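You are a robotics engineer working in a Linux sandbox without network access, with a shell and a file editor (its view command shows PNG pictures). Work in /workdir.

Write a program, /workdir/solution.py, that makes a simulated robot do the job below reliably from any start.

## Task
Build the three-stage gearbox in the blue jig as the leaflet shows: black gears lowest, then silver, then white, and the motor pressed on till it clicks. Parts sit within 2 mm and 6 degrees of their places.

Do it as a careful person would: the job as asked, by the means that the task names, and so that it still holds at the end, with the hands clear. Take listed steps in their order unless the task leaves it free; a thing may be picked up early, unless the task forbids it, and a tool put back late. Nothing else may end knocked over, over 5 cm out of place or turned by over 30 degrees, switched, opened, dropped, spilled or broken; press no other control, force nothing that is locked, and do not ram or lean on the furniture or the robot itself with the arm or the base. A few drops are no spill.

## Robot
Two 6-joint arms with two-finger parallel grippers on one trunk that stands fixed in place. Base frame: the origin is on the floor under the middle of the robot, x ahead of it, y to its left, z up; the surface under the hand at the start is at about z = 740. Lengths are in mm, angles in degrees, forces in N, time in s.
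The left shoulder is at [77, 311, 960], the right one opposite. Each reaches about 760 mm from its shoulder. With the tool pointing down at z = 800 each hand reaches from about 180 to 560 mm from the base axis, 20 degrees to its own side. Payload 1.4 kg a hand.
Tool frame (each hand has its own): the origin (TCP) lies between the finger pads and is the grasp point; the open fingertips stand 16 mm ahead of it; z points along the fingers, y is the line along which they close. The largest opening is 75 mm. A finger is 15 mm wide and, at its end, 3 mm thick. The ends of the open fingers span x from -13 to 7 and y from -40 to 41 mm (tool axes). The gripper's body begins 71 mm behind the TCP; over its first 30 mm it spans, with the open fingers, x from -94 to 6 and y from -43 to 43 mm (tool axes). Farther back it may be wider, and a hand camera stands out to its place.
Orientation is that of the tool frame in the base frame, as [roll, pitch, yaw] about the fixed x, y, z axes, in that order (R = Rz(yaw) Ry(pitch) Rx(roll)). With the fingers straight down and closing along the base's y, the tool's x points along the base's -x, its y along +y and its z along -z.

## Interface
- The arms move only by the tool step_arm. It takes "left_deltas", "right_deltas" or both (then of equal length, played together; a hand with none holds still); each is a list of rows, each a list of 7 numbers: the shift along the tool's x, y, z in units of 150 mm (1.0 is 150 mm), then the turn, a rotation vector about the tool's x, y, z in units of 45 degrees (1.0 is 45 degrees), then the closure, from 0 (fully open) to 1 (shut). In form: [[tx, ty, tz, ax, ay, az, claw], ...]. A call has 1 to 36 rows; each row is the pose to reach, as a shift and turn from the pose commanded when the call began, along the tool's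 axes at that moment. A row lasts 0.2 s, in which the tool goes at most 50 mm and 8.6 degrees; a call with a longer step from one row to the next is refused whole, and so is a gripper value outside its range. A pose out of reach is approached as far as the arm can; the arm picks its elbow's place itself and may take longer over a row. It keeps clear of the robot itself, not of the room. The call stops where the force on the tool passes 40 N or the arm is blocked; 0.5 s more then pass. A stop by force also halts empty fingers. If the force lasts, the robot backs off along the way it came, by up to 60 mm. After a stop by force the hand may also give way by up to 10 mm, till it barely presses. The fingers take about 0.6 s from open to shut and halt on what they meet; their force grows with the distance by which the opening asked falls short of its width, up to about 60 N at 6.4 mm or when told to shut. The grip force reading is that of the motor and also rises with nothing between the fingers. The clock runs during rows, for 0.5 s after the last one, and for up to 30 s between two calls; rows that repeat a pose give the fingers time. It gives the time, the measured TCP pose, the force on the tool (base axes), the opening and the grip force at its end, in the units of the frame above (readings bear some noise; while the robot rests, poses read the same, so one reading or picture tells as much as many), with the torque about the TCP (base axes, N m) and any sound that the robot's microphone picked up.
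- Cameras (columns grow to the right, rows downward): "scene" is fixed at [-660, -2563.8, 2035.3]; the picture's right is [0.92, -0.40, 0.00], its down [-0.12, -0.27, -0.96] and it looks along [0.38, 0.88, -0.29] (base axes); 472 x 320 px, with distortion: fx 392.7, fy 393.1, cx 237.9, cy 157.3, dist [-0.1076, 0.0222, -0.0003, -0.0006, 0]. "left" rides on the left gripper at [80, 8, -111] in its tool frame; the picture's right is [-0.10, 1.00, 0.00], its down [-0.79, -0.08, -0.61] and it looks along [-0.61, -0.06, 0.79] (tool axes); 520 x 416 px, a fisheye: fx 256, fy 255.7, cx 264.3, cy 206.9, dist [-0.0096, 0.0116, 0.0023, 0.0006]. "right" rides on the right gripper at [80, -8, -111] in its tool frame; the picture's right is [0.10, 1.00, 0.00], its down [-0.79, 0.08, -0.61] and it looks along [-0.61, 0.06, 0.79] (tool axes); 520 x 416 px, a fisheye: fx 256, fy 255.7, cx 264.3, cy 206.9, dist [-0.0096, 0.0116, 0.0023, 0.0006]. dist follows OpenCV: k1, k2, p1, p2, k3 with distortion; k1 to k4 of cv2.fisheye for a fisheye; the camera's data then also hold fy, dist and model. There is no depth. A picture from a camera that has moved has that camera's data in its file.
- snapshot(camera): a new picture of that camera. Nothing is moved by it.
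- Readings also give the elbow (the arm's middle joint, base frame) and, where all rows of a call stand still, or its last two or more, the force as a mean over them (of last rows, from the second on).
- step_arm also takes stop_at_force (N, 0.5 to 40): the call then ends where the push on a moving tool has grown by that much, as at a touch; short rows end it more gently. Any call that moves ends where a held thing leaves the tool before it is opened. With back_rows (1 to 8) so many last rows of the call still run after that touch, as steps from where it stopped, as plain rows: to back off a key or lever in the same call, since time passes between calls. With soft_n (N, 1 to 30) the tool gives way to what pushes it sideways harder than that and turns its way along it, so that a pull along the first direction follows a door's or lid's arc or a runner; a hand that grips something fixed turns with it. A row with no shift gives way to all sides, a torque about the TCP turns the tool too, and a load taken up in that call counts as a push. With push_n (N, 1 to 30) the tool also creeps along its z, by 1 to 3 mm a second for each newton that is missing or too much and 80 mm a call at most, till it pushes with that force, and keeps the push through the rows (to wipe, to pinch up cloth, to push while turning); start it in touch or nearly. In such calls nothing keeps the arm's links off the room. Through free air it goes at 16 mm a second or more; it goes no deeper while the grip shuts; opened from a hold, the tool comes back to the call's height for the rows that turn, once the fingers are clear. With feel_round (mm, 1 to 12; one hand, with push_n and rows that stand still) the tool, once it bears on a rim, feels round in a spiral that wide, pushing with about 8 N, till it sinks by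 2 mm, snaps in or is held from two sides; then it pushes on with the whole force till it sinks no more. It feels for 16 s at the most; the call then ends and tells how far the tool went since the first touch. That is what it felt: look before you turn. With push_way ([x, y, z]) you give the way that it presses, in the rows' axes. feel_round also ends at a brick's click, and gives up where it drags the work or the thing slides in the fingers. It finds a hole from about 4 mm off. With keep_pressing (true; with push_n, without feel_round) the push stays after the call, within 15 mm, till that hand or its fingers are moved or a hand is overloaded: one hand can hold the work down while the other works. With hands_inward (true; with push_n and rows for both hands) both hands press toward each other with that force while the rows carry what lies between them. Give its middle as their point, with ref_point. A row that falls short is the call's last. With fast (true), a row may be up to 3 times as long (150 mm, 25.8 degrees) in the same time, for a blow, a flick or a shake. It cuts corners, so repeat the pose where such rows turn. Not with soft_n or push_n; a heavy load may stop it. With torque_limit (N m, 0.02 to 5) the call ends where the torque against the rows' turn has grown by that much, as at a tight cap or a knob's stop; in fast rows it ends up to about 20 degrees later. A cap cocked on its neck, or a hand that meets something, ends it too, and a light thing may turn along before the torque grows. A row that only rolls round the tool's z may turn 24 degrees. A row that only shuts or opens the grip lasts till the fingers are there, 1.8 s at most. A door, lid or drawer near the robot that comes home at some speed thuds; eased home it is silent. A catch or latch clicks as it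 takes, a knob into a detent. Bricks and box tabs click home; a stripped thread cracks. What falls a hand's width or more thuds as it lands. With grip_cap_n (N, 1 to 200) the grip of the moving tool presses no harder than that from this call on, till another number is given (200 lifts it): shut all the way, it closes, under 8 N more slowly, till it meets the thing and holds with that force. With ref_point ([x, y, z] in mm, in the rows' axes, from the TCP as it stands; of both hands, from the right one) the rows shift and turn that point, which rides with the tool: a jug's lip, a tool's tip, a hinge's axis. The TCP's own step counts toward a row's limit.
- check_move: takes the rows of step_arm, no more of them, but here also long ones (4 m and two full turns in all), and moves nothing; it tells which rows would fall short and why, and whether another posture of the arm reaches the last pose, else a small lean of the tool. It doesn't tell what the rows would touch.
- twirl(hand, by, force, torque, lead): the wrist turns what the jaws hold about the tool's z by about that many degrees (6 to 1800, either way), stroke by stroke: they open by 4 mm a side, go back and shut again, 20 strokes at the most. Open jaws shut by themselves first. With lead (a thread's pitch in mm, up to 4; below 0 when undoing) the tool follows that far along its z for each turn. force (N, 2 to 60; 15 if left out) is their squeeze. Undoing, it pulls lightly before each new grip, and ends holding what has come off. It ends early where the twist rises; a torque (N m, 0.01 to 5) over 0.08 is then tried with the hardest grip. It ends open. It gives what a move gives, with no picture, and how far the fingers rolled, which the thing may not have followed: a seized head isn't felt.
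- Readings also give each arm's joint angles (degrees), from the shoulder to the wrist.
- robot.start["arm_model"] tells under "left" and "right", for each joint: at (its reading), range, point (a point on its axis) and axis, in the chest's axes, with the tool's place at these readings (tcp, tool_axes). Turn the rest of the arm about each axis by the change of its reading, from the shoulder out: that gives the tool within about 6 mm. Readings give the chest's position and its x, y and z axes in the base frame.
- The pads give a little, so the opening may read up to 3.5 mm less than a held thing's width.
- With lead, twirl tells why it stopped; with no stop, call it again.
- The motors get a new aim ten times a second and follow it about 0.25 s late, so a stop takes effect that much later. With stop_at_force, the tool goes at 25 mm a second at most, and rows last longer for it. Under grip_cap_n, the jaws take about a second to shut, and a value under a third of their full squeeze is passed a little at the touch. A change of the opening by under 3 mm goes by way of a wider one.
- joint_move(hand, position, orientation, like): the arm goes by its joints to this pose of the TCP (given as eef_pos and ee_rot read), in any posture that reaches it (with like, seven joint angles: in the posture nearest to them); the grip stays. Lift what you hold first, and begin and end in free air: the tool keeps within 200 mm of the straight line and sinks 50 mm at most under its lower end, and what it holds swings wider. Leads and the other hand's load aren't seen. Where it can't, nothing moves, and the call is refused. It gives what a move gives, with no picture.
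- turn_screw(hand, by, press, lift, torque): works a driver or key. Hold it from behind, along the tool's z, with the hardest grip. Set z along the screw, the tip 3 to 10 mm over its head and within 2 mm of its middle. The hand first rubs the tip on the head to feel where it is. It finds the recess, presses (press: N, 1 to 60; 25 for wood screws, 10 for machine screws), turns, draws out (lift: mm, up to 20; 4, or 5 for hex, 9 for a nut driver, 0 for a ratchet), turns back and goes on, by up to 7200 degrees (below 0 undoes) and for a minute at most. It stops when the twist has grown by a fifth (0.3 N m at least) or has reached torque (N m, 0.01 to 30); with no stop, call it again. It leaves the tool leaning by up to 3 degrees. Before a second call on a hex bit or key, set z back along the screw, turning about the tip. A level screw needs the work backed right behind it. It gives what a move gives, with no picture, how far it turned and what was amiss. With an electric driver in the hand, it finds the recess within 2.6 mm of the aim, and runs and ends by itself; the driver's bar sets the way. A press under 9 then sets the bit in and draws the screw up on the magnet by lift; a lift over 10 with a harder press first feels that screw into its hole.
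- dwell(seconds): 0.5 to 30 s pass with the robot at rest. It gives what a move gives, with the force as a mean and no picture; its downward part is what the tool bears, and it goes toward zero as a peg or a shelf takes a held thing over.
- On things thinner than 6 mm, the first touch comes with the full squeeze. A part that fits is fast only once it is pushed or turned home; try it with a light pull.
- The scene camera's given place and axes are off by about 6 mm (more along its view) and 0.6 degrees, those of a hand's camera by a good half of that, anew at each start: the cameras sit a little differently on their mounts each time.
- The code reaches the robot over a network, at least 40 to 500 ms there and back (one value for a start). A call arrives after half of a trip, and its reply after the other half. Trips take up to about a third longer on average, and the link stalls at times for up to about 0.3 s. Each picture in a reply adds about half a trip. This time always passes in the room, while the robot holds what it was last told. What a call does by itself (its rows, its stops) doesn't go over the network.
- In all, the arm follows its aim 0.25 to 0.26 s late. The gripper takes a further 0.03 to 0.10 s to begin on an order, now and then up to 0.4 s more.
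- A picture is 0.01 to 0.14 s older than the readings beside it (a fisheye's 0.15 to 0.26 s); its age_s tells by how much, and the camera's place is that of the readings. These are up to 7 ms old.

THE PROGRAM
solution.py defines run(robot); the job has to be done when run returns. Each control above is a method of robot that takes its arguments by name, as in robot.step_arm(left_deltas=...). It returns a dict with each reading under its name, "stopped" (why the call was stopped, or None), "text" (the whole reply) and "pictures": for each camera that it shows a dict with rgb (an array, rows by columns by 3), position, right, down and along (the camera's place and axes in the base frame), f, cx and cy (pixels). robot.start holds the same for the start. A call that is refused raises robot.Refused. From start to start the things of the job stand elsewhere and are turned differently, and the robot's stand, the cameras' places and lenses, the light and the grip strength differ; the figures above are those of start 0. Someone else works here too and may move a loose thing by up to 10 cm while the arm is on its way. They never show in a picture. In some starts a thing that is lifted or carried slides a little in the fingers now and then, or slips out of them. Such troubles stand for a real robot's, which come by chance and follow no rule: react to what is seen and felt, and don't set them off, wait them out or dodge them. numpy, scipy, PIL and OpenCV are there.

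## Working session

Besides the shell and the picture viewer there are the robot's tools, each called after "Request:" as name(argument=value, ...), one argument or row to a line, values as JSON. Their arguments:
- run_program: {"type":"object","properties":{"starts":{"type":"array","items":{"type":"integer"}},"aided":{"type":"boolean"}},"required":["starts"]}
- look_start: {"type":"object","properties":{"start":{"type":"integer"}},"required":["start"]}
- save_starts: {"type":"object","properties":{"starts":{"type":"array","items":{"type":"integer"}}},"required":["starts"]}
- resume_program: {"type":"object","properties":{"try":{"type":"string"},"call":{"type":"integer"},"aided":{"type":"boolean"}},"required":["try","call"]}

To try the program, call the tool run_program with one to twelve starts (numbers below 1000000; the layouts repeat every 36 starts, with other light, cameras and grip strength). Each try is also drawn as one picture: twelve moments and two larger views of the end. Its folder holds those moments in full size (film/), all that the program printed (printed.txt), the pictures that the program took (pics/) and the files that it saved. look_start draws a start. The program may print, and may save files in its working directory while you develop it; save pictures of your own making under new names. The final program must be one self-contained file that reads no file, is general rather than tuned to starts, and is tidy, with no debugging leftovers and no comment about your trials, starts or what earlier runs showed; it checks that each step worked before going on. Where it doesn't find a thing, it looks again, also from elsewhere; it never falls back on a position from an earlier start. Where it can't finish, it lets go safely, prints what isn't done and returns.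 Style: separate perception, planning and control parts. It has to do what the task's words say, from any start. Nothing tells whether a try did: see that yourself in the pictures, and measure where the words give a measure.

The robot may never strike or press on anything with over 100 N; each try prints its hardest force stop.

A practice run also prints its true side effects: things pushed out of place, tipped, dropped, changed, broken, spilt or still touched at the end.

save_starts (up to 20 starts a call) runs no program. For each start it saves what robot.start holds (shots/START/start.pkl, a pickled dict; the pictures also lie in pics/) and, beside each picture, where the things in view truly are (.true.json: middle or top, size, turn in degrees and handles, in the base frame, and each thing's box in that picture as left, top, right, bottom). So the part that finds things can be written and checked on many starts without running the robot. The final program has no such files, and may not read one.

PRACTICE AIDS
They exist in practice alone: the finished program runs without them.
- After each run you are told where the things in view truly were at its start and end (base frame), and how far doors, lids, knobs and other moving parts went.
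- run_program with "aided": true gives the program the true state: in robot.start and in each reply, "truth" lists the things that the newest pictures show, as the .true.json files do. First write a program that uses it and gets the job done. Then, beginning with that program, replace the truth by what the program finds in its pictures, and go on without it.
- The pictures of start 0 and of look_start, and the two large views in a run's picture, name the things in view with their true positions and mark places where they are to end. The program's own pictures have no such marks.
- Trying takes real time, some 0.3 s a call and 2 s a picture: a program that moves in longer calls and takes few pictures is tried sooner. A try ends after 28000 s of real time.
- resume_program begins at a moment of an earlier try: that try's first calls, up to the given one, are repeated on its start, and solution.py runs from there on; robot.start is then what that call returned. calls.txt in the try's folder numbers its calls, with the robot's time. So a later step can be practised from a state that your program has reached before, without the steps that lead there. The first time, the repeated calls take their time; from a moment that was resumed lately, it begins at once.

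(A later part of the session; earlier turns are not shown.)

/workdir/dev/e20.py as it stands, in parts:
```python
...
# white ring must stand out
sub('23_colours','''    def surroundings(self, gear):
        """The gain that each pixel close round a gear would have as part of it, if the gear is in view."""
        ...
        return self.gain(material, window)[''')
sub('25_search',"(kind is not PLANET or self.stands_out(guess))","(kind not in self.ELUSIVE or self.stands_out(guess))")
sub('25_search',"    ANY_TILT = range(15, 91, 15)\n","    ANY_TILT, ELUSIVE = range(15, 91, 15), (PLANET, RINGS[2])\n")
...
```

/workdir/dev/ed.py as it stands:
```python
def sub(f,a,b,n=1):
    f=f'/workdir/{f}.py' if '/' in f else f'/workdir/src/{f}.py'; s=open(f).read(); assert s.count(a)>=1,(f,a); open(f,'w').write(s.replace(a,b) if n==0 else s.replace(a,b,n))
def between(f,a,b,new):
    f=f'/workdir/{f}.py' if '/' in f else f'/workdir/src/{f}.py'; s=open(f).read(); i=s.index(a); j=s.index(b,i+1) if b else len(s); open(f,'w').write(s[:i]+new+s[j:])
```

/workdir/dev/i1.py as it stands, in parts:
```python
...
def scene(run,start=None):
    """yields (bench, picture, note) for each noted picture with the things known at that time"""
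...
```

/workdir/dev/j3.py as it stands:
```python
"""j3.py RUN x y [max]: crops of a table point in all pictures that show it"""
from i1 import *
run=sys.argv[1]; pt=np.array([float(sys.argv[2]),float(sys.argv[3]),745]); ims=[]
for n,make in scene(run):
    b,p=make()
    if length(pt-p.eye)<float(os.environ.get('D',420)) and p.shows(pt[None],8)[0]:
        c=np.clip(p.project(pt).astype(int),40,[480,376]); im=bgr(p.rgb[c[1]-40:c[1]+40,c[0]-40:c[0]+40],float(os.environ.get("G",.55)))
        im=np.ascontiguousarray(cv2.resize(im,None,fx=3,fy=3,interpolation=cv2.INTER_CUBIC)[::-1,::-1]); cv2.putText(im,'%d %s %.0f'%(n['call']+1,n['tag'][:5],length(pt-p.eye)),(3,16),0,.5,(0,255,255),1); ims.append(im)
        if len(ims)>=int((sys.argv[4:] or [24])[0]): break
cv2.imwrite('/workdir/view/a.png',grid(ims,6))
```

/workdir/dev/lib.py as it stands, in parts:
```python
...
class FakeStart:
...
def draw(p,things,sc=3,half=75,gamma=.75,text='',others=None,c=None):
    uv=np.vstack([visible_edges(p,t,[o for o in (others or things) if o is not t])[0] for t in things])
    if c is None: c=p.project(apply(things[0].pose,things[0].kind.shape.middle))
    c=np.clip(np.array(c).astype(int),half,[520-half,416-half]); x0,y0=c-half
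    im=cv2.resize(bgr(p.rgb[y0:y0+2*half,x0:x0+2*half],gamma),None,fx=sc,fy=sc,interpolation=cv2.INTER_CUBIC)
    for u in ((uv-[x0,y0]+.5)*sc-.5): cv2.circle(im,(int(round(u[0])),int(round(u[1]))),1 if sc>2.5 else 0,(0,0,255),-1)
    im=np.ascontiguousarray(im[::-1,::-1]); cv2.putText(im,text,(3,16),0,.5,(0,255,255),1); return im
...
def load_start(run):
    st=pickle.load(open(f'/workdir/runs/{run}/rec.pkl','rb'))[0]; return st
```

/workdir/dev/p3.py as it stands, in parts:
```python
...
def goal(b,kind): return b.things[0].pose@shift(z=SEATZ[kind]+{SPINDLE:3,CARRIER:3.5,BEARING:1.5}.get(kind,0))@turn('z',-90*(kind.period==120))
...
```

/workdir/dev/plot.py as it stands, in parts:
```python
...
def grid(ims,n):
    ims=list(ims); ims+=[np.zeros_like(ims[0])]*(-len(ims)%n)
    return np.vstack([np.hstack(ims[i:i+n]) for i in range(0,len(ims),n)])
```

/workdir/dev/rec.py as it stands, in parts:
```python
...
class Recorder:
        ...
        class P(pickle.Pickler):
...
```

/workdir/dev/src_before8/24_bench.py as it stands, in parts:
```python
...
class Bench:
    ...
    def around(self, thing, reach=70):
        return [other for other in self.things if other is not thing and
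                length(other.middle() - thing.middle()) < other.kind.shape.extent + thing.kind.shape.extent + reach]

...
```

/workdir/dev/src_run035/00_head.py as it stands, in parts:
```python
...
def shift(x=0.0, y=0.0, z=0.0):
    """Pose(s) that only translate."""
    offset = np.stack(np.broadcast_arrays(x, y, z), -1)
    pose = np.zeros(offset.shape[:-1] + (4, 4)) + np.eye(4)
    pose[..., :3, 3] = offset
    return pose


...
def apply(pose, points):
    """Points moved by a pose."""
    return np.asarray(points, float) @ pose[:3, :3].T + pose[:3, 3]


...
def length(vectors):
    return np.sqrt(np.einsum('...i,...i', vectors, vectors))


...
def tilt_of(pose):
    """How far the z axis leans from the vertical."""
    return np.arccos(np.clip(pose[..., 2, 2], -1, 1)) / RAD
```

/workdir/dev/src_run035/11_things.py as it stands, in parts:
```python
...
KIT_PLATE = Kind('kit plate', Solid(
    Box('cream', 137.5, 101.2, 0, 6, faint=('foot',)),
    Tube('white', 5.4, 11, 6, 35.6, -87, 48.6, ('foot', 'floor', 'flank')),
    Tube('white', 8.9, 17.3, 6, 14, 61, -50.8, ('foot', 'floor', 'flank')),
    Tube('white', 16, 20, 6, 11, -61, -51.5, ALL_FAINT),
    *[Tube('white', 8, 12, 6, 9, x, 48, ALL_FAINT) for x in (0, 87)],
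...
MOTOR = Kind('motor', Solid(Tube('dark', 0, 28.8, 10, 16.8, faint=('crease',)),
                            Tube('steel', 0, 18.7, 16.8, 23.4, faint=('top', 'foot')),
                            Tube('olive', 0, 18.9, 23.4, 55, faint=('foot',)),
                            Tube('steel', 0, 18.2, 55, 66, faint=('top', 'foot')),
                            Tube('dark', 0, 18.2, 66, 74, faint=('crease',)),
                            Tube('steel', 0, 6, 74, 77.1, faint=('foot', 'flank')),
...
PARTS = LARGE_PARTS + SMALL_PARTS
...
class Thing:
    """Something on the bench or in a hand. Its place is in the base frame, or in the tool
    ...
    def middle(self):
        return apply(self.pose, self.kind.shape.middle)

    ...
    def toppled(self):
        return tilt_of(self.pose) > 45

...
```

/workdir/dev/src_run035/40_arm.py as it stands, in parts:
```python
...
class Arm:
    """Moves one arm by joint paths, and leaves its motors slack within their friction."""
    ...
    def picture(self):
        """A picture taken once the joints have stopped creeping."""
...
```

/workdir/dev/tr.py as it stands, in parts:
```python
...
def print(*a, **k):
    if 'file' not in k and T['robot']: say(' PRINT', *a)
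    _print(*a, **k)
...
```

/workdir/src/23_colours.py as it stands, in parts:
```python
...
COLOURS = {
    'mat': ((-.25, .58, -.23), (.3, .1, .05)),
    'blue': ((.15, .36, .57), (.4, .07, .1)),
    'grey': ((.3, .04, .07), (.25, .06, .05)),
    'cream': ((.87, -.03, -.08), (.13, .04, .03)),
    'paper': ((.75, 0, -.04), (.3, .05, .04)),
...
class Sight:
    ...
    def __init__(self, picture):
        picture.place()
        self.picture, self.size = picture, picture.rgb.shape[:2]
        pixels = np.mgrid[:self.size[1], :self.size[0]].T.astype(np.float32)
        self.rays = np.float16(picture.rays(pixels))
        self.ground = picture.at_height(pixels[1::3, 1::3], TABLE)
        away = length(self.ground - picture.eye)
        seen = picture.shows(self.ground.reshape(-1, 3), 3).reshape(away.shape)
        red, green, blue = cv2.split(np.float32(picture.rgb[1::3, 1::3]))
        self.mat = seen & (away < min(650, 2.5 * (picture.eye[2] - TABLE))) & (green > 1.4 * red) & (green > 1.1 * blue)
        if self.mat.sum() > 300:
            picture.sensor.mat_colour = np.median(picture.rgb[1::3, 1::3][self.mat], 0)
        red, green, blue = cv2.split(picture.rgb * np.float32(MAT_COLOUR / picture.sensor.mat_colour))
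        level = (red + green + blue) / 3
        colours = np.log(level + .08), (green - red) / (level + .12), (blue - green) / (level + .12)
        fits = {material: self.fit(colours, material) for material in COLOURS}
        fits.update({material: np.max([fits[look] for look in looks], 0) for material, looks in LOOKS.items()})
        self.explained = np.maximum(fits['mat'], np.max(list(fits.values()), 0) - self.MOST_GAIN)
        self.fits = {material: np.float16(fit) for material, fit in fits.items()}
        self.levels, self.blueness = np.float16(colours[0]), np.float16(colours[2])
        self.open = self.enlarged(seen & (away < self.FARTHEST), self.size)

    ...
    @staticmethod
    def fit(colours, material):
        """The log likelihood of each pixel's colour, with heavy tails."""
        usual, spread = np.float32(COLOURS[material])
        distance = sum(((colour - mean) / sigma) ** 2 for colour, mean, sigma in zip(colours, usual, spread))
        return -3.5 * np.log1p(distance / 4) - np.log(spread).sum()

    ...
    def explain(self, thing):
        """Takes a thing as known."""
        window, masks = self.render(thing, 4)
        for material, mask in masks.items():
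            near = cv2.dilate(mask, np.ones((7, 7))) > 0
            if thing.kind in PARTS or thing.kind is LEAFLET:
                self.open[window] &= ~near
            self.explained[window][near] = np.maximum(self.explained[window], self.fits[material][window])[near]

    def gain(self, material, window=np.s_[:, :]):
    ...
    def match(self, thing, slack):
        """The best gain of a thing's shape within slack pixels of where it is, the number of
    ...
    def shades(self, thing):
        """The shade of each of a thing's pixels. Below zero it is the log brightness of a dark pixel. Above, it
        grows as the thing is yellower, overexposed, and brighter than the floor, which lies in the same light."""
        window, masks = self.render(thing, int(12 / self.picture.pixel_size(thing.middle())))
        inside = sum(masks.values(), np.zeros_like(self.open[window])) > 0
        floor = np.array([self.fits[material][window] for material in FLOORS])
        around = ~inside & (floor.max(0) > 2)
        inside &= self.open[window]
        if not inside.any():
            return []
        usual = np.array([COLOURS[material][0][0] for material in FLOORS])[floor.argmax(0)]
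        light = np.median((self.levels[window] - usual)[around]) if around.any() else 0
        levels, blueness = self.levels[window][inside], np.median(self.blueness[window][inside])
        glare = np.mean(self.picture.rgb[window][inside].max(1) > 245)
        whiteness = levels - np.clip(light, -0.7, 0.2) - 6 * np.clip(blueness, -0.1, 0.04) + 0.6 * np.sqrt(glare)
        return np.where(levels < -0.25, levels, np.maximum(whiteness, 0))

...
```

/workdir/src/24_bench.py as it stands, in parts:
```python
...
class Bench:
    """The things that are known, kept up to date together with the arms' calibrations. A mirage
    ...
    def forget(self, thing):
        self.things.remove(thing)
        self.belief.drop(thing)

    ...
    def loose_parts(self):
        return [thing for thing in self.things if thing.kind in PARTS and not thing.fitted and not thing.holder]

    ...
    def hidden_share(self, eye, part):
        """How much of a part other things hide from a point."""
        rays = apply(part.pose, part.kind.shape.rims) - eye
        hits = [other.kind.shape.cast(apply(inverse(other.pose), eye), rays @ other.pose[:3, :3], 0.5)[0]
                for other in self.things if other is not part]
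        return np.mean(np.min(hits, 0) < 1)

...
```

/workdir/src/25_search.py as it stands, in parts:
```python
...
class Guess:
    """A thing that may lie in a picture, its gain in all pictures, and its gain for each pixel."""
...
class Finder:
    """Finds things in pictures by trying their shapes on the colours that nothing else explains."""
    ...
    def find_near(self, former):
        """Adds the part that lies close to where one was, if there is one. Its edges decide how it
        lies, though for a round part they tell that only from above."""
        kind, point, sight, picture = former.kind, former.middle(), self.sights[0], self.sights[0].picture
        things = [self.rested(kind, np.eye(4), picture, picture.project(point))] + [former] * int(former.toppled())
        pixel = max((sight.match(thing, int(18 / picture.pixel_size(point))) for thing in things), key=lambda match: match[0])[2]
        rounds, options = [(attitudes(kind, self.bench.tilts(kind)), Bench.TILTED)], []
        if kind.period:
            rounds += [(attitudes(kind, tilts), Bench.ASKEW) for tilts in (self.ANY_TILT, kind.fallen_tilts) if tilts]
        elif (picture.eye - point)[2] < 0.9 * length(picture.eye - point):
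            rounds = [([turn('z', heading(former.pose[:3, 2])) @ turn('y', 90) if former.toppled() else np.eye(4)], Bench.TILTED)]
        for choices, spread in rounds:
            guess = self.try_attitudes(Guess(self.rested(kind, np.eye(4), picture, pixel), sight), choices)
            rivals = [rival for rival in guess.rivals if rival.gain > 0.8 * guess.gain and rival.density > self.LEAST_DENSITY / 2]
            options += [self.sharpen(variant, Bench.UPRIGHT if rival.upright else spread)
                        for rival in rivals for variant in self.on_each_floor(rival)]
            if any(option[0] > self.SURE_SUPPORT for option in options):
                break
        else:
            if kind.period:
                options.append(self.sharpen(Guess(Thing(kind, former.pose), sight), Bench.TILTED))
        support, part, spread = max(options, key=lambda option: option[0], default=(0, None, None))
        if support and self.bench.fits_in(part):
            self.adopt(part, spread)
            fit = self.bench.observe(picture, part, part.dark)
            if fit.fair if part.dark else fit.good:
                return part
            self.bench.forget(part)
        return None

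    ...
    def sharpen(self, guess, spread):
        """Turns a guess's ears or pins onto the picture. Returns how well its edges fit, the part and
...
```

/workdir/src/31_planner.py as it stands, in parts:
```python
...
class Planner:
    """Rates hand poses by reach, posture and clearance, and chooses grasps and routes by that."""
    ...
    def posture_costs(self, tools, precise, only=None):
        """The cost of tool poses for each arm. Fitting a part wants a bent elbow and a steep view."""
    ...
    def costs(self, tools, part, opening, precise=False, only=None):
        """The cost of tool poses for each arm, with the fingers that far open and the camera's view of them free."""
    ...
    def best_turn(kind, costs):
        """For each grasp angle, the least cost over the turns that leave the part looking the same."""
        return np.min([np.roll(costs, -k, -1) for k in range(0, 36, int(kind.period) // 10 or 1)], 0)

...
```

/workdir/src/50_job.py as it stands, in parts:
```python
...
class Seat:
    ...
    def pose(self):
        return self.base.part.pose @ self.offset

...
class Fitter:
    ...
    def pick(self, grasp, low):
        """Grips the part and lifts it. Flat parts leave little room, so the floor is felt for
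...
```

View /workdir/view/a.png

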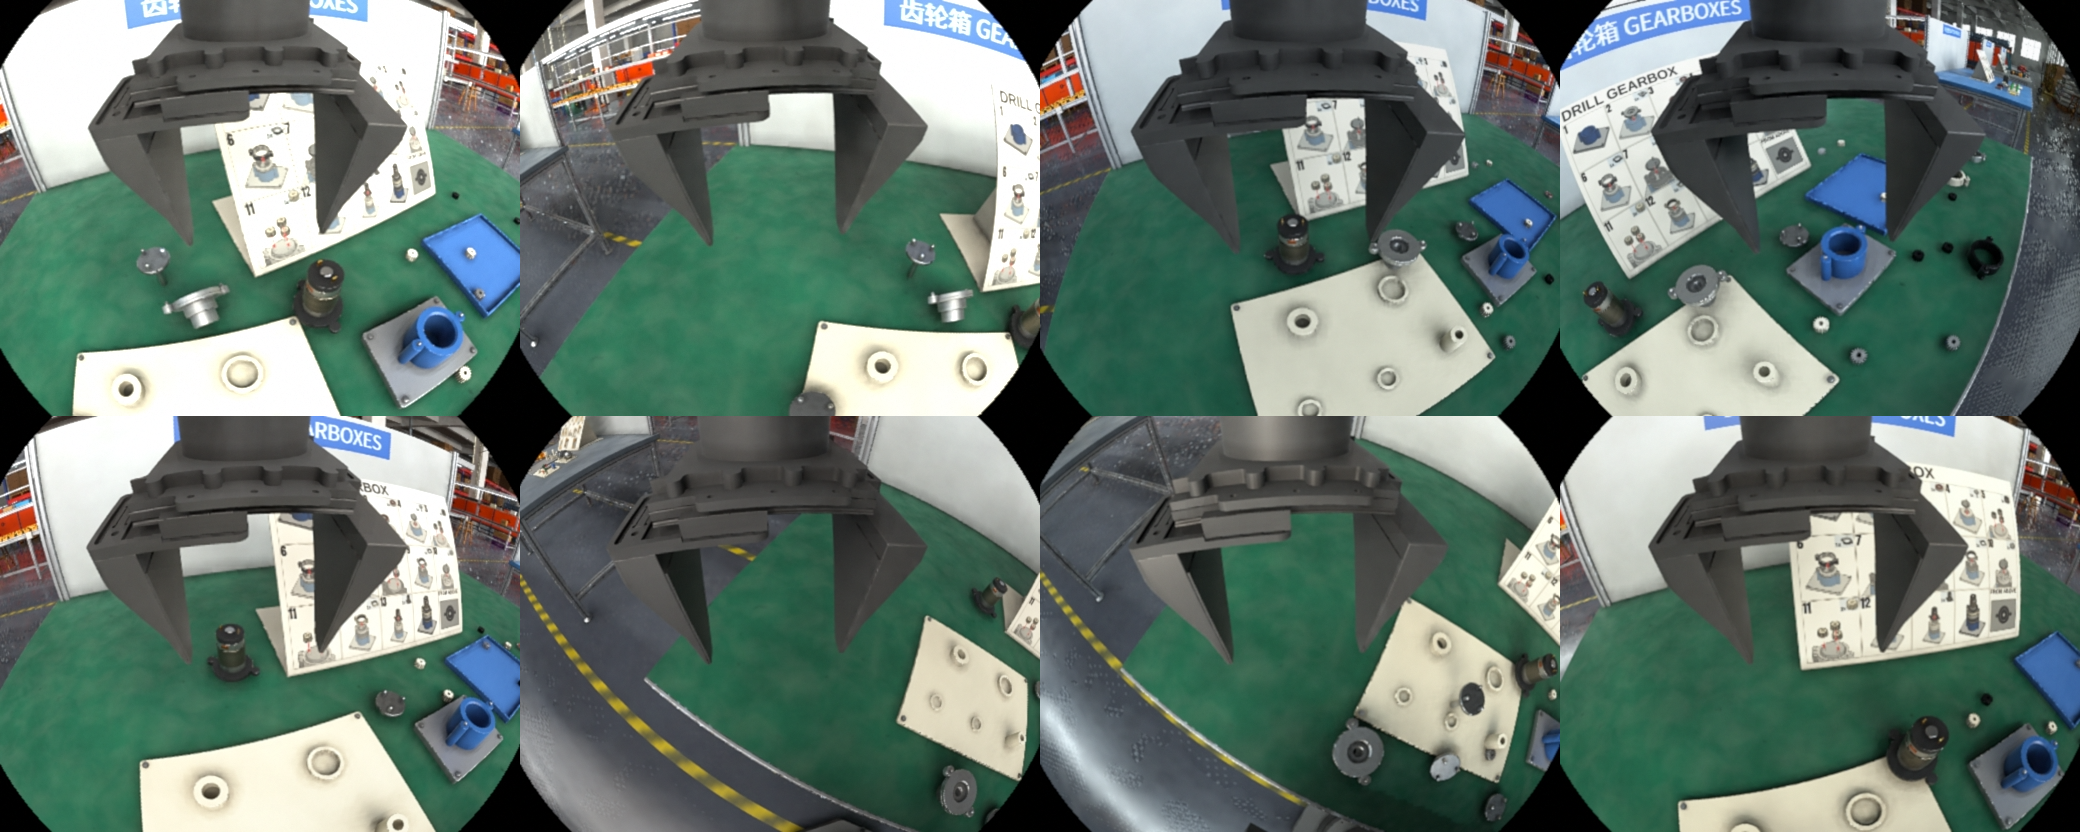

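```bash
cd /workdir/dev; G=1 D=330 python3 j3.py 038_start226 358 164 18; cat > p8.py <<'E'
from i1 import *
run='038_start243'
S=[(n,m) for n,m in scene(run)]
for n,make in S[::-1]:
    b,p=make()
    ms=[t for t in b.loose_parts() if t.kind is MOTOR]
    if ms and n['tag']!='pictures' or ms and n['tag']=='pictures':
        st=load_start(run); arms=[Arm(FakeStart(st),k,b.belief) for k in('right','left')]; arms[n['arm']=='left'].sensor=p.sensor; P=Planner(b,arms)
        t=ms[0]; jig=b.things[0]; goal=jig.pose@shift(z=95)
        pickle.dump(n['call'],open('/tmp/mcall.pkl','wb'))
        kind=MOTOR; grasps=P.grasps[kind]
        print(n['call'],t.pose,tilt_of(t.pose),[(o.kind.name,o.middle().round()) for o in b.things if o.kind not in PARTS])
        post=P.posture_costs(t.pose@grasps,False); pick=P.costs(t.pose@grasps,t,kind.width+P.PICK_GAP)
        print('foul',P.fouling[kind].min(1)); print('post',post.min((0,2))); print('pick',pick.min((0,2))); print('pick+f',(pick+P.fouling[kind]).min((0,2)))
        fit=P.best_turn(kind,P.costs(shift(z=3)@goal@grasps,t,kind.width+P.RELEASE_GAP,True)+P.fouling[kind]); print('fit',fit.min((0,2)))
        break
E
python3 p8.py; grep "plan motor\|see.*motor\|PRINT" ../runs/038_start243/trace.txt | cut -c1-170 | tail -12
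```

```text
1298 [[  0.     0.17   0.98 486.81]
 [  1.     0.    -0.   347.31]
 [ -0.     0.98  -0.17 771.28]
 [  0.     0.     0.     1.  ]] 100.0 [('jig', array([376.,  51., 767.])), ('kit plate', array([373., 307., 757.])), ('tray', array([ 410., -138.,  746.])), ('leaflet', array([676.,  47., 876.]))]
foul [0. 0. 0. 0. 0. 0. 0. 0. 0. 0. 0. 0. 0. 0. 0. 0.]
post [inf inf inf inf inf inf inf inf inf inf inf inf inf inf inf inf]
pick [inf inf inf inf inf inf inf inf inf inf inf inf inf inf inf inf]
pick+f [inf inf inf inf inf inf inf inf inf inf inf inf inf inf inf inf]
fit [ 3.93  2.58  2.27  3.85  0.04  0.21  1.19  2.98  5.58  8.7  12.56 15.45 18.77 31.31 56.43   inf]
1258   plan motor -0.42 [484.8 343.2 773.5] yaw 91.2 tilt 99.3 left pitch 6 cost 100.0  RAKE
1268   plan motor -0.40 [486.5 345.4 771.3] yaw 90.0 tilt 100.0 left pitch 6 cost 100.0  RAKE
1271      see inspect motor 0.84/0  [485.4 343.7 773.4] yaw 91.7 tilt 99.4 TRUE ge [524.0, 342.0] z722 yaw 91 tilt 100
1271   plan motor -0.43 [485.4 343.7 773.4] yaw 91.7 tilt 99.4 left pitch 6 cost 100.0  RAKE
1283   plan motor -0.42 [486.9 347.7 771.3] yaw 90.0 tilt 100.0 left pitch 6 cost 100.0  RAKE
1286      see inspect motor 0.85/0  [485.9 343.9 773.7] yaw 92.5 tilt 99.4 TRUE ge [524.0, 343.0] z722 yaw 92 tilt 100
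1286   plan motor -0.43 [485.9 343.9 773.7] yaw 92.5 tilt 99.4 left pitch 6 cost 100.0  RAKE
1295   plan motor -0.42 [486.8 347.3 771.3] yaw 90.0 tilt 100.0 left pitch 6 cost 100.0  RAKE
1299      see inspect motor 0.86/9  [485.4 344.  775.7] yaw -87.6 tilt 99.4 TRUE ge [524.0, 343.0] z722 yaw 92 tilt 100
1299   plan motor -0.45 [485.4 344.  775.7] yaw -87.6 tilt 99.4 left pitch 6 cost 100.0  RAKE
1302  PRINT [commands[-1] - lead], direction)
1302  PRINT calls 1302 pics 286 real 3004 cpu 188
```

View /workdir/view/a.png

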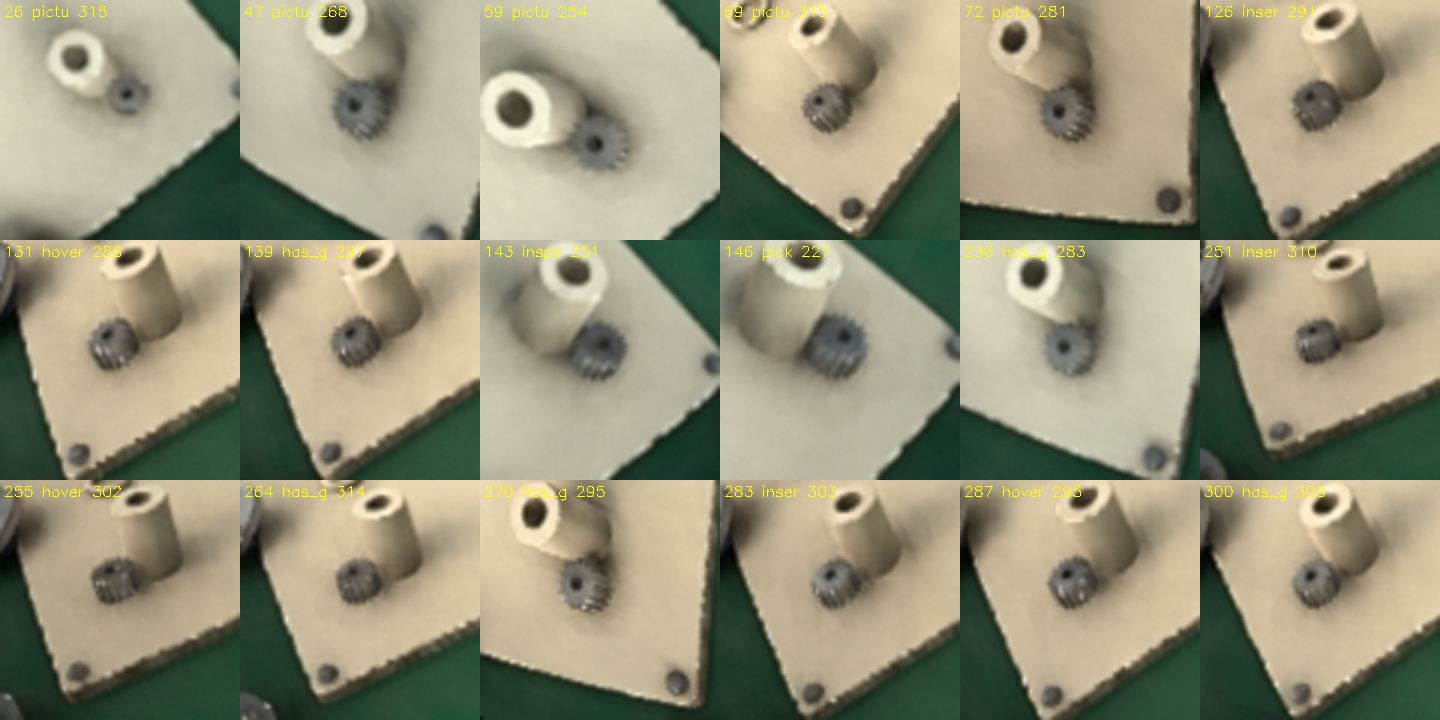

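```bash
cd /workdir/dev; cp -r ../src src_run038; cat > e22.py <<'E'
from ed import *
sub('23_colours',"""        colours = np.log(level + .08), (green - red) / (level + .12), (blue - green) / (level + .12)
        fits = {material: self.fit(colours, material) for material in COLOURS}
""","""        colours = np.log(level + .08), (green - red) / (level + .12), (blue - green) / (level + .12)
        fits = {material: self.fit(colours, *COLOURS[material]) for material in COLOURS}
""")
sub('23_colours',"""        self.levels, self.blueness = np.float16(colours[0]), np.float16(colours[2])
""","""        self.colours = np.float16(colours)
""")
sub('23_colours',"""    def fit(colours, material):
        \"\"\"The log likelihood of each pixel's colour, with heavy tails.\"\"\"
        usual, spread = np.float32(COLOURS[material])
""","""    def fit(colours, usual, spread):
        \"\"\"The log likelihood of each pixel's colour, with heavy tails.\"\"\"
        usual, spread = np.float32([usual, spread])
""")
sub('23_colours',"""            self.explained[window][near] = np.maximum(self.explained[window], self.fits[material][window])[near]
""","""            fit = self.fits[material][window]
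            if material == 'cream' and np.sum(mask * self.open[window]) > 200:
                fit = np.maximum(fit, self.even_fit(window, (mask > 0) & self.open[window]))
            self.explained[window][near] = np.maximum(self.explained[window], fit)[near]

    def even_fit(self, window, surface):
        \"\"\"How well each pixel fits an even surface, lit or shaded, whose colour is taken from the picture.\"\"\"
        colours = np.float32(self.colours[:, window[0], window[1]])
        usual = np.median(colours[:, surface], 1)
        return np.maximum(self.fit(colours, usual, (.13, .03, .03)), self.fit(colours, usual - (.25, 0, 0), (.2, .03, .03)))
""")
sub('23_colours',"""        light = np.median((self.levels[window] - usual)[around]) if around.any() else 0
        levels, blueness = self.levels[window][inside], np.median(self.blueness[window][inside])
""","""        light = np.median((self.colours[0][window] - usual)[around]) if around.any() else 0
        levels, blueness = self.colours[0][window][inside], np.median(self.colours[2][window][inside])
""")
E
python3 e22.py; grep -n "\.levels\|\.blueness" ../src/*.py; cat i4.py | head -40; cat > i12.py <<'E'
from i1 import *
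run=sys.argv[1]; xy=np.array([float(sys.argv[2]),float(sys.argv[3])]); ims=[]
for n,make in scene(run):
    if n['tag']!='inspect': continue
    b,p=make(); c=[t for t in b.loose_parts() if length(t.middle()[:2]-xy)<15]
    if not c or length(apply(p.tool,(0,0,0))[:2]-xy)>120: continue
    t=c[0]; hs=b.hidden_share(p.eye,t); b.forget(t); F=Finder(b,[p])
    o=Finder.sharpen
    def sh(s,g,sp):
        r=o(s,g,sp); print('    sharpen',g.thing.middle(),'dens %.2f'%g.density,'-> %.2f'%r[0]); return r
    Finder.sharpen=sh; r=F.find_near(t); Finder.sharpen=o
    print(p.call+1,'hidden %.2f'%hs,'match',F.sights[0].match(t,20),None if r is None else r.middle())
    ims.append(draw(p,[r or t]+[u for u in b.things if u.kind is KIT_PLATE],3,50,1,text=str(p.call+1)))
cv2.imwrite('/workdir/view/a.png',grid(ims[:12],6))
E
python3 i12.py 038_start226 358 164
```

```text
"""replay all inspections with find_near: i4.py RUN..."""
from i1 import *
cv2.setNumThreads(1)
KN = {'gear cover': COVER, 'ball bearing': BEARING, 'output spindle': SPINDLE, 'planet carrier': CARRIER, 'geared motor': MOTOR, **{k.name + ' gear': k for k in RINGS}}
def go(run):
    out=[]
    for n,make in scene(run):
        if n['tag']!='inspect': continue
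        b,p=make(); tip=p.tool[:3,3]
        t=min(b.loose_parts(),key=lambda t:length((t.middle()-tip)[:2]),default=None)
        if t is None or t.kind in SMALL_PARTS: continue
        b.forget(t); r=Finder(b,[p]).find_near(t)
        us=[u for u in p.truth or [] if KN.get(u['name']) is t.kind]
        if not us:
            if not r: out.append('%d %s none'%(n['call'],t.kind.name))
            continue
        u=min(us,key=lambda u:length(t.middle()-u['centre']))
        if not r: out.append('%d %s NONE d%.0f t%.0f'%(n['call'],t.kind.name,length(t.middle()-u['centre']),u['tilt']))
        elif u['tilt']>5 or abs(tilt_of(r.pose)-u['tilt'])>5 or length((r.middle()-u['centre'])[:2])>5: out.append('%d %s t%.0f/%.0f d%.0f'%(n['call'],t.kind.name,tilt_of(r.pose),u['tilt'],length((r.middle()-u['centre'])[:2])))
    print(run,'; '.join(out),flush=True)
if __name__=='__main__':
    from multiprocessing import Pool
    with Pool(2) as P: P.map(go,sys.argv[1:],1)
    sharpen [358.9  165.99 750.7 ] dens 1.85 -> 0.91
143 hidden 0.00 match (np.float32(4.5776367e-05), np.float32(0.0), array([139.28, 133.07])) [358.54 167.04 750.7 ]
304 hidden 0.00 match (0.0, 0.0, array([201.34, 212.3 ])) None
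391 hidden 0.00 match (np.float32(-51.111908), np.float32(486.7226), array([262.24, 132.17])) None
451 hidden 0.00 match (np.float32(74.64934), np.float32(307.11493), array([259.64,  58.23])) None
454 hidden 0.00 match (np.float32(-54.348907), np.float32(517.73676), array([262.07, 144.2 ])) None
671 hidden 0.00 match (np.float32(-16.29422), np.float32(303.5417), array([253.72,  57.52])) None
674 hidden 0.00 match (np.float32(-48.72641), np.float32(515.5957), array([263.82, 148.94])) None
    sharpen [359.93 162.17 750.7 ] dens 0.60 -> 0.92
733 hidden 0.00 match (np.float32(0.0061798096), np.float32(0.0), array([255.23,  57.99])) [360.74 162.79 750.71]
736 hidden 0.00 match (np.float32(72.37604), np.float32(520.0515), array([271.75, 128.31])) None
    sharpen [360.75 164.37 750.7 ] dens 2.32 -> 0.00
753 hidden 0.00 match (np.float32(516.8261), np.float32(211.82166), array([259.49,  72.04])) None
814 hidden 0.00 match (np.float32(71.57788), np.float32(302.09464), array([262.69,  59.83])) None
818 hidden 0.00 match (np.float32(12.474365), np.float32(510.34583), array([270.16, 119.18])) None
879 hidden 0.00 match (np.float32(81.981155), np.float32(310.11493), array([259.42,  57.22])) None
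882 hidden 0.00 match (np.float32(-41.89061), np.float32(516.2999), array([265.54, 151.  ])) None
959 hidden 0.00 match (np.float32(56.523468), np.float32(305.24722), array([262.48,  56.59])) None
962 hidden 0.00 match (np.float32(-31.133377), np.float32(524.8744), array([266.06, 149.04])) None
1026 hidden 0.00 match (np.float32(45.75215), np.float32(305.11493), array([260.09,  61.08])) None
1029 hidden 0.00 match (np.float32(-70.97519), np.float32(516.43225), array([263.17, 140.54])) None
1115 hidden 0.00 match (np.float32(90.56554), np.float32(306.8564), array([254.19,  55.26])) None
1118 hidden 0.00 match (np.float32(66.60608), np.float32(518.31506), array([267.56, 125.84])) None
    sharpen [359.19 164.49 750.7 ] dens 2.25 -> 0.00
1135 hidden 0.00 match (np.float32(495.6916), np.float32(210.78418), array([257.86,  72.11])) None
1195 hidden 0.00 match (np.float32(84.87775), np.float32(311.54184), array([265.17,  57.31])) None
    sharpen [358.68 161.91 750.7 ] dens 2.34 -> 0.50
1198 hidden 0.00 match (np.float32(-3.8146973e-06), np.float32(0.0), array([258.68, 171.62])) [356.96 167.64 750.7 ]
1216 hidden 0.00 match (np.float32(105.46982), np.float32(305.34448), array([263.45,  56.13])) None
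    sharpen [359.3  161.97 750.7 ] dens 2.34 -> 0.52
1219 hidden 0.04 match (np.float32(0.773674), np.float32(0.0), array([251.35, 150.35])) [357.07 167.18 750.7 ]
    sharpen [360.54 161.78 750.7 ] dens 0.49 -> 0.87
1287 hidden 0.00 match (np.float32(0.35861206), np.float32(1.573236), array([249.44,  61.45])) [359.86 161.85 750.71]
    sharpen [358.45 162.   750.7 ] dens 2.31 -> 0.61
1290 hidden 0.00 match (np.float32(0.06296539), np.float32(0.0), array([252.6, 163.6])) [357.9  163.15 750.69]
```

View /workdir/view/a.png

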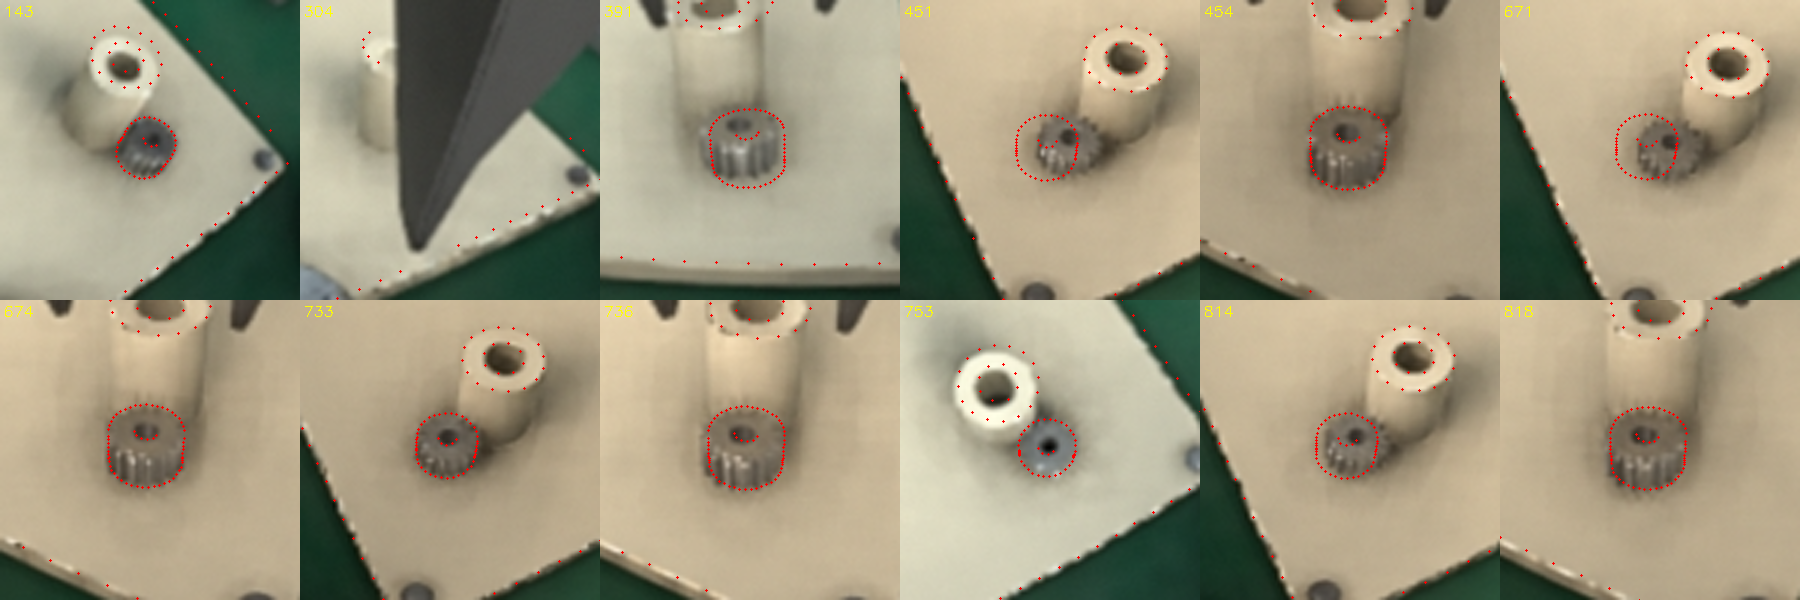

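```bash
cd /workdir/dev; cat > e23.py <<'E'
from ed import *
sub('25_search',"""            if kind.period:
                options.append(self.sharpen(Guess(Thing(kind, former.pose), sight), Bench.TILTED))
""","""            spread = Bench.TILTED if kind.period or former.toppled() else Bench.UPRIGHT
            options.append(self.sharpen(Guess(Thing(kind, former.pose), sight), spread))
""")
E
python3 e23.py; python3 i12.py 038_start226 358 164 | grep hidden | cut -c1-20,90-; (python3 i11.py $(cd ../runs; ls -d 038_start*) > /tmp/n38.txt 2>&1 &) ; for s in 221 ; do echo "#### $s"; grep "plan \|GONE\|SURVEY\|PRINT\|== \|see \|held\|take\|grip" ../runs/038_start$s/trace.txt | cut -c1-170 | sed -n '/STEP 3/,$p' | head -90; done
```

```text
143 hidden 0.00 matc)) [358.54 167.04 750.7 ]
304 hidden 0.00 matc
391 hidden 0.00 matc)) [359.6  165.07 750.73]
451 hidden 0.00 matc361.12 163.08 750.71]
454 hidden 0.00 matc)) [360.9  163.32 750.74]
671 hidden 0.00 matc)) [360.92 162.52 750.71]
674 hidden 0.00 matc)) [360.46 162.57 750.72]
733 hidden 0.00 matc) [360.74 162.79 750.71]
736 hidden 0.00 matc)) [359.49 163.4  750.73]
753 hidden 0.00 matc])) None
814 hidden 0.00 matc60.16 162.57 750.71]
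818 hidden 0.00 matc)) [359.15 162.77 750.72]
879 hidden 0.00 matc[360.45 162.36 750.71]
882 hidden 0.00 matc)) [360.69 162.66 750.74]
959 hidden 0.00 matc360.37 161.73 750.72]
962 hidden 0.00 matc)) [360.15 162.77 750.74]
1026 hidden 0.00 mat360.43 162.37 750.7 ]
1029 hidden 0.00 mat])) [359.64 162.51 750.72]
1115 hidden 0.00 mat360.51 161.94 750.7 ]
1118 hidden 0.00 mat])) [361.16 161.67 750.73]
1135 hidden 0.00 mat1])) None
1195 hidden 0.00 mat360.09 161.82 750.72]
1198 hidden 0.00 mat2])) [356.96 167.64 750.7 ]
1216 hidden 0.00 mat[359.98 161.91 750.72]
1219 hidden 0.04 mat357.07 167.18 750.7 ]
1287 hidden 0.00 mat45])) [359.86 161.85 750.71]
1290 hidden 0.00 mat357.9  163.15 750.69]
#### 221
 158 == STEP 3 spindle clock 282 cpu 16 []
 158   plan spindle 0.00 [357.3 223.  740. ] yaw 0.0 tilt 0.0 right pitch 29 cost 4.1  
 162      see inspect spindle 0.73/0  [360.1 218.4 742.1] yaw 26.2 tilt 0.4 TRUE ou [356.0, 219.0] z740 yaw -62 tilt 0
 162   plan spindle 0.00 [360.1 218.4 742.1] yaw 26.2 tilt 0.4 right pitch 29 cost 3.0  
 166      see pick spindle 0.76/5  [359.5 218.9 742. ] yaw 26.6 tilt 0.4 TRUE ou [356.0, 219.0] z740 yaw -62 tilt 0
 171     grip 36.5 -> 41.7 [355.92 213.54 798.44]
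 171     take spindle tips 40.1
 172   STOP [60.49 62.39 26.22 58.57 -1.1   4.98] d in row 10 (right hand): the held thing left the tool; the commanded pose is now the measured one | 
 172  PRINT The spindle is tried again: stopped in row 10 (right hand): the held thing left the tool; the commanded pose is now the measured one.
 172  RECOVER {'regrip': False} True
 173     grip 36.5 -> 35.8 [356.69 215.93 853.92]
 174     grip 51.0 -> 50.6 [356.69 215.93 853.92]
 179   plan spindle -0.37 [322.5 247.7 740. ] yaw 0.0 tilt 0.0 right pitch 36 cost 6.2  
 196   GONE spindle [322.45 247.66 769.5 ] TRUE ou [338.0, 236.0] z716 yaw -98 tilt 69
 196  SURVEY
 236   plan spindle -0.29 [317.5 245.  740. ] yaw 0.0 tilt 0.0 right pitch 29 cost 5.2  
 241      see inspect spindle 0.80/1  [365.6 218.6 745.6] yaw 136.1 tilt 68.4 TRUE ou [338.0, 236.0] z716 yaw -98 tilt 69
 241   plan spindle 0.04 [365.6 218.6 745.6] yaw 136.1 tilt 68.4 left pitch 46 cost 23.0 RELAY [420. -80. 740.] yaw 10.0 tilt 0.0 
 246      see inspect spindle 0.84/1  [363.6 218.1 745. ] yaw 135.8 tilt 64.4 TRUE ou [338.0, 236.0] z716 yaw -98 tilt 69
 246   plan spindle 0.68 [363.6 218.1 745. ] yaw 135.8 tilt 64.4 left pitch 41 cost 17.4 RELAY [420. -80. 740.] yaw 20.0 tilt 0.0 
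 251      see pick spindle 0.71/9  [362.9 218.5 745.4] yaw 133.9 tilt 65.6 TRUE ou [338.0, 236.0] z716 yaw -98 tilt 69
 255     grip 36.5 -> 41.7 [325.6  252.85 773.76]
 255     take spindle tips 12.7
 259      held spindle 0.80/7 0.76 SLID [-2.3 -1.5  2.4 -2.5  4.  -1.7] [410.7 -81.6 764.3] yaw 17.9 tilt 5.4 TRUE ou [415.0, -83.0] z762 yaw 170 tilt 8
 262     grip 57.0 -> 56.7 [411.72 -84.25 794.09]
 263   plan spindle 0.68 [417.  -81.2 740. ] yaw 20.0 tilt 0.0 right pitch 15 cost 0.2  
 276   GONE spindle [416.96 -81.17 769.5 ] TRUE ou [425.0, -53.0] z720 yaw -179 tilt 69
 276  SURVEY
 315   plan spindle 0.00 [398.2 319.7 792.6] yaw 60.0 tilt 141.0 left pitch 0 cost 100.0  RAKE
 318      see inspect spindle 0.50/0  [390.4 334.1 792.1] yaw -1.9 tilt 144.8 TRUE ou [425.0, -53.0] z720 yaw -179 tilt 69
 318   plan spindle 0.00 [390.4 334.1 792.1] yaw -1.9 tilt 144.8 left pitch 0 cost 100.0  RAKE
 320     grip 0.0 -> 0.0 [397.99 339.72 849.7 ]
 327     grip 75.0 -> 75.0 [356.69 317.62 849.89]
 330   plan spindle 0.00 [407.  346.4 740. ] yaw 0.0 tilt 0.0 left pitch 36 cost 7.6  
 333      see inspect spindle 0.52/1  [376.6 373.1 744.7] yaw 30.1 tilt 77.1 TRUE ou [425.0, -53.0] z720 yaw -179 tilt 69
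 333   plan spindle 0.00 [376.6 373.1 744.7] yaw 30.1 tilt 77.1 left pitch 26 cost 22.0  
 338      see pick spindle 0.16/11 BAD [376.6 373.1 744.7] yaw 30.1 tilt 77.1 TRUE ou [425.0, -53.0] z720 yaw -179 tilt 69
 338  PRINT The spindle is tried again: it is not under the hand.
 338  RECOVER {'regrip': False} False
 339     grip 57.0 -> 56.9 [425.63 345.68 776.84]
 343   plan spindle 0.00 [408.4 349.7 740. ] yaw 0.0 tilt 0.0 left pitch 36 cost 9.6  
 346      see inspect spindle 0.47/0  [376.9 371.9 744.3] yaw 28.2 tilt 76.3 TRUE ou [425.0, -53.0] z720 yaw -179 tilt 69
 346   plan spindle 0.00 [376.9 371.9 744.3] yaw 28.2 tilt 76.3 left pitch 25 cost 21.6 RELAY [ 420. -120.  740.] yaw -30.0 tilt 0.0 
 351      see pick spindle 0.25/8 BAD [376.9 371.9 744.3] yaw 28.2 tilt 76.3 TRUE ou [425.0, -53.0] z720 yaw -179 tilt 69
 351  PRINT The spindle is tried again: it is not under the hand.
 351  RECOVER {'regrip': False} False
 352     grip 57.0 -> 56.9 [424.51 344.4  776.21]
 356   plan spindle 0.00 [408.5 349.4 740. ] yaw 0.0 tilt 0.0 left pitch 36 cost 13.6  
 359      see inspect spindle 0.48/1  [377.3 372.5 743.7] yaw 24.9 tilt 75.6 TRUE ou [425.0, -53.0] z720 yaw -179 tilt 69
 359   plan spindle 0.00 [377.3 372.5 743.7] yaw 24.9 tilt 75.6 left pitch 24 cost 25.3 RELAY [ 420. -120.  740.] yaw -30.0 tilt 0.0 
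 364      see pick spindle 0.20/9 BAD [377.3 372.5 743.7] yaw 24.9 tilt 75.6 TRUE ou [425.0, -53.0] z720 yaw -179 tilt 69
 364  PRINT The spindle is tried again: it is not under the hand.
 364  RECOVER {'regrip': False} False
 365     grip 57.0 -> 56.9 [427.55 345.67 777.99]
 369   plan spindle 0.00 [408.4 350.3 740. ] yaw 0.0 tilt 0.0 left pitch 36 cost 19.6  
 372      see inspect spindle 0.48/1  [374.1 376.8 750.2] yaw 40.1 tilt 82.4 TRUE ou [425.0, -53.0] z720 yaw -179 tilt 69
 372   plan spindle 0.00 [374.1 376.8 750.2] yaw 40.1 tilt 82.4 left pitch 21 cost 31.5 RELAY [ 460. -280.  740.] yaw -30.0 tilt 0.0 
 377      see pick spindle 0.23/3 BAD [374.1 376.8 750.2] yaw 40.1 tilt 82.4 TRUE ou [425.0, -53.0] z720 yaw -179 tilt 69
 377  PRINT The spindle is tried again: it is not under the hand.
 377  RECOVER {'regrip': False} False
 378     grip 57.0 -> 56.9 [423.59 348.41 774.88]
 382   plan spindle 0.00 [408.3 350.5 740. ] yaw 0.0 tilt 0.0 left pitch 36 cost 27.6  
 385      see inspect spindle 0.46/0  [375.  375.2 748.1] yaw 37.9 tilt 80.5 TRUE ou [425.0, -53.0] z720 yaw -179 tilt 69
 385   plan spindle 0.00 [375.  375.2 748.1] yaw 37.9 tilt 80.5 left pitch 28 cost 34.8 RELAY [ 420. -120.  740.] yaw -30.0 tilt 0.0 
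 389      see pick spindle 0.24/7 BAD [375.  375.2 748.1] yaw 37.9 tilt 80.5 TRUE ou [425.0, -53.0] z720 yaw -179 tilt 69
 389  PRINT The spindle is tried again: it is not under the hand.
 389  RECOVER {'regrip': False} False
 390     grip 57.0 -> 56.9 [424.5  346.82 778.51]
 394   plan spindle 0.00 [407.8 350.5 740. ] yaw 0.0 tilt 0.0 left pitch 36 cost 37.6  
 397      see inspect spindle 0.50/0  [376.3 374.4 746.5] yaw 34.6 tilt 79.8 TRUE ou [425.0, -53.0] z720 yaw -179 tilt 69
 397   plan spindle 0.00 [376.3 374.4 746.5] yaw 34.6 tilt 79.8 left pitch 19 cost 37.0 RELAY [ 460. -280.  740.] yaw -30.0 tilt 0.0 
 402      see pick spindle 0.23/3 BAD [376.3 374.4 746.5] yaw 34.6 tilt 79.8 TRUE ou [425.0, -53.0] z720 yaw -179 tilt 69
 402  PRINT The spindle is tried again: it is not under the hand.
 402  RECOVER {'regrip': False} False
 403     grip 57.0 -> 56.9 [423.84 349.71 772.82]
 407   plan spindle 0.00 [407.7 349.3 740. ] yaw 0.0 tilt 0.0 right pitch 62 cost 41.3 RELAY [ 420. -120.  740.] yaw -30.0 tilt 0.0 
 413      see inspect spindle 0.47/0  [469.4 537.2 751. ] yaw -74.1 tilt 67.9 TRUE ou [425.0, -53.0] z720 yaw -179 tilt 69
 413   plan spindle 0.85 [469.4 537.2 751. ] yaw -74.1 tilt 67.9 left pitch 19 cost 26.3 RELAY [ 420. -120.  740.] yaw -100.0 tilt 0.0 
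 428   GONE spindle [495.49 529.07 762.15] TRUE ou [425.0, -53.0] z720 yaw -179 tilt 69
 428   plan spindle 0.00 [416.6 370.9 740. ] yaw 0.0 tilt 0.0 left pitch 36 cost 7.7  
 431      see inspect spindle 0.54/5  [379.  387.4 751.8] yaw -3.3 tilt 83.9 TRUE ou [425.0, -53.0] z720 yaw -179 tilt 69
 431   plan spindle 0.00 [379.  387.4 751.8] yaw -3.3 tilt 83.9 left pitch 31 cost 28.8 RELAY [ 420. -120.  740.] yaw -40.0 tilt 0.0 
 435      see pick spindle 0.21/2 BAD [379.  387.4 751.8] yaw -3.3 tilt 83.9 TRUE ou [425.0, -53.0] z720 yaw -179 tilt 69
 435  PRINT The spindle is tried again: it is not under the hand.
 435  RECOVER {'regrip': False} False
 436     grip 57.0 -> 56.9 [418.65 347.74 777.17]
 440   plan spindle 0.00 [408.  351.6 740. ] yaw 0.0 tilt 0.0 right pitch 62 cost 47.4 RELAY [380.  40. 740.] yaw -10.0 tilt 0.0 
 445      see inspect spindle 0.43/6 BAD [448.  413.3 744.8] yaw -2.6 tilt 0.3 TRUE ou [425.0, -53.0] z720 yaw -179 tilt 69
 456   GONE spindle [408.04 351.64 769.5 ] 
 456  SURVEY
```

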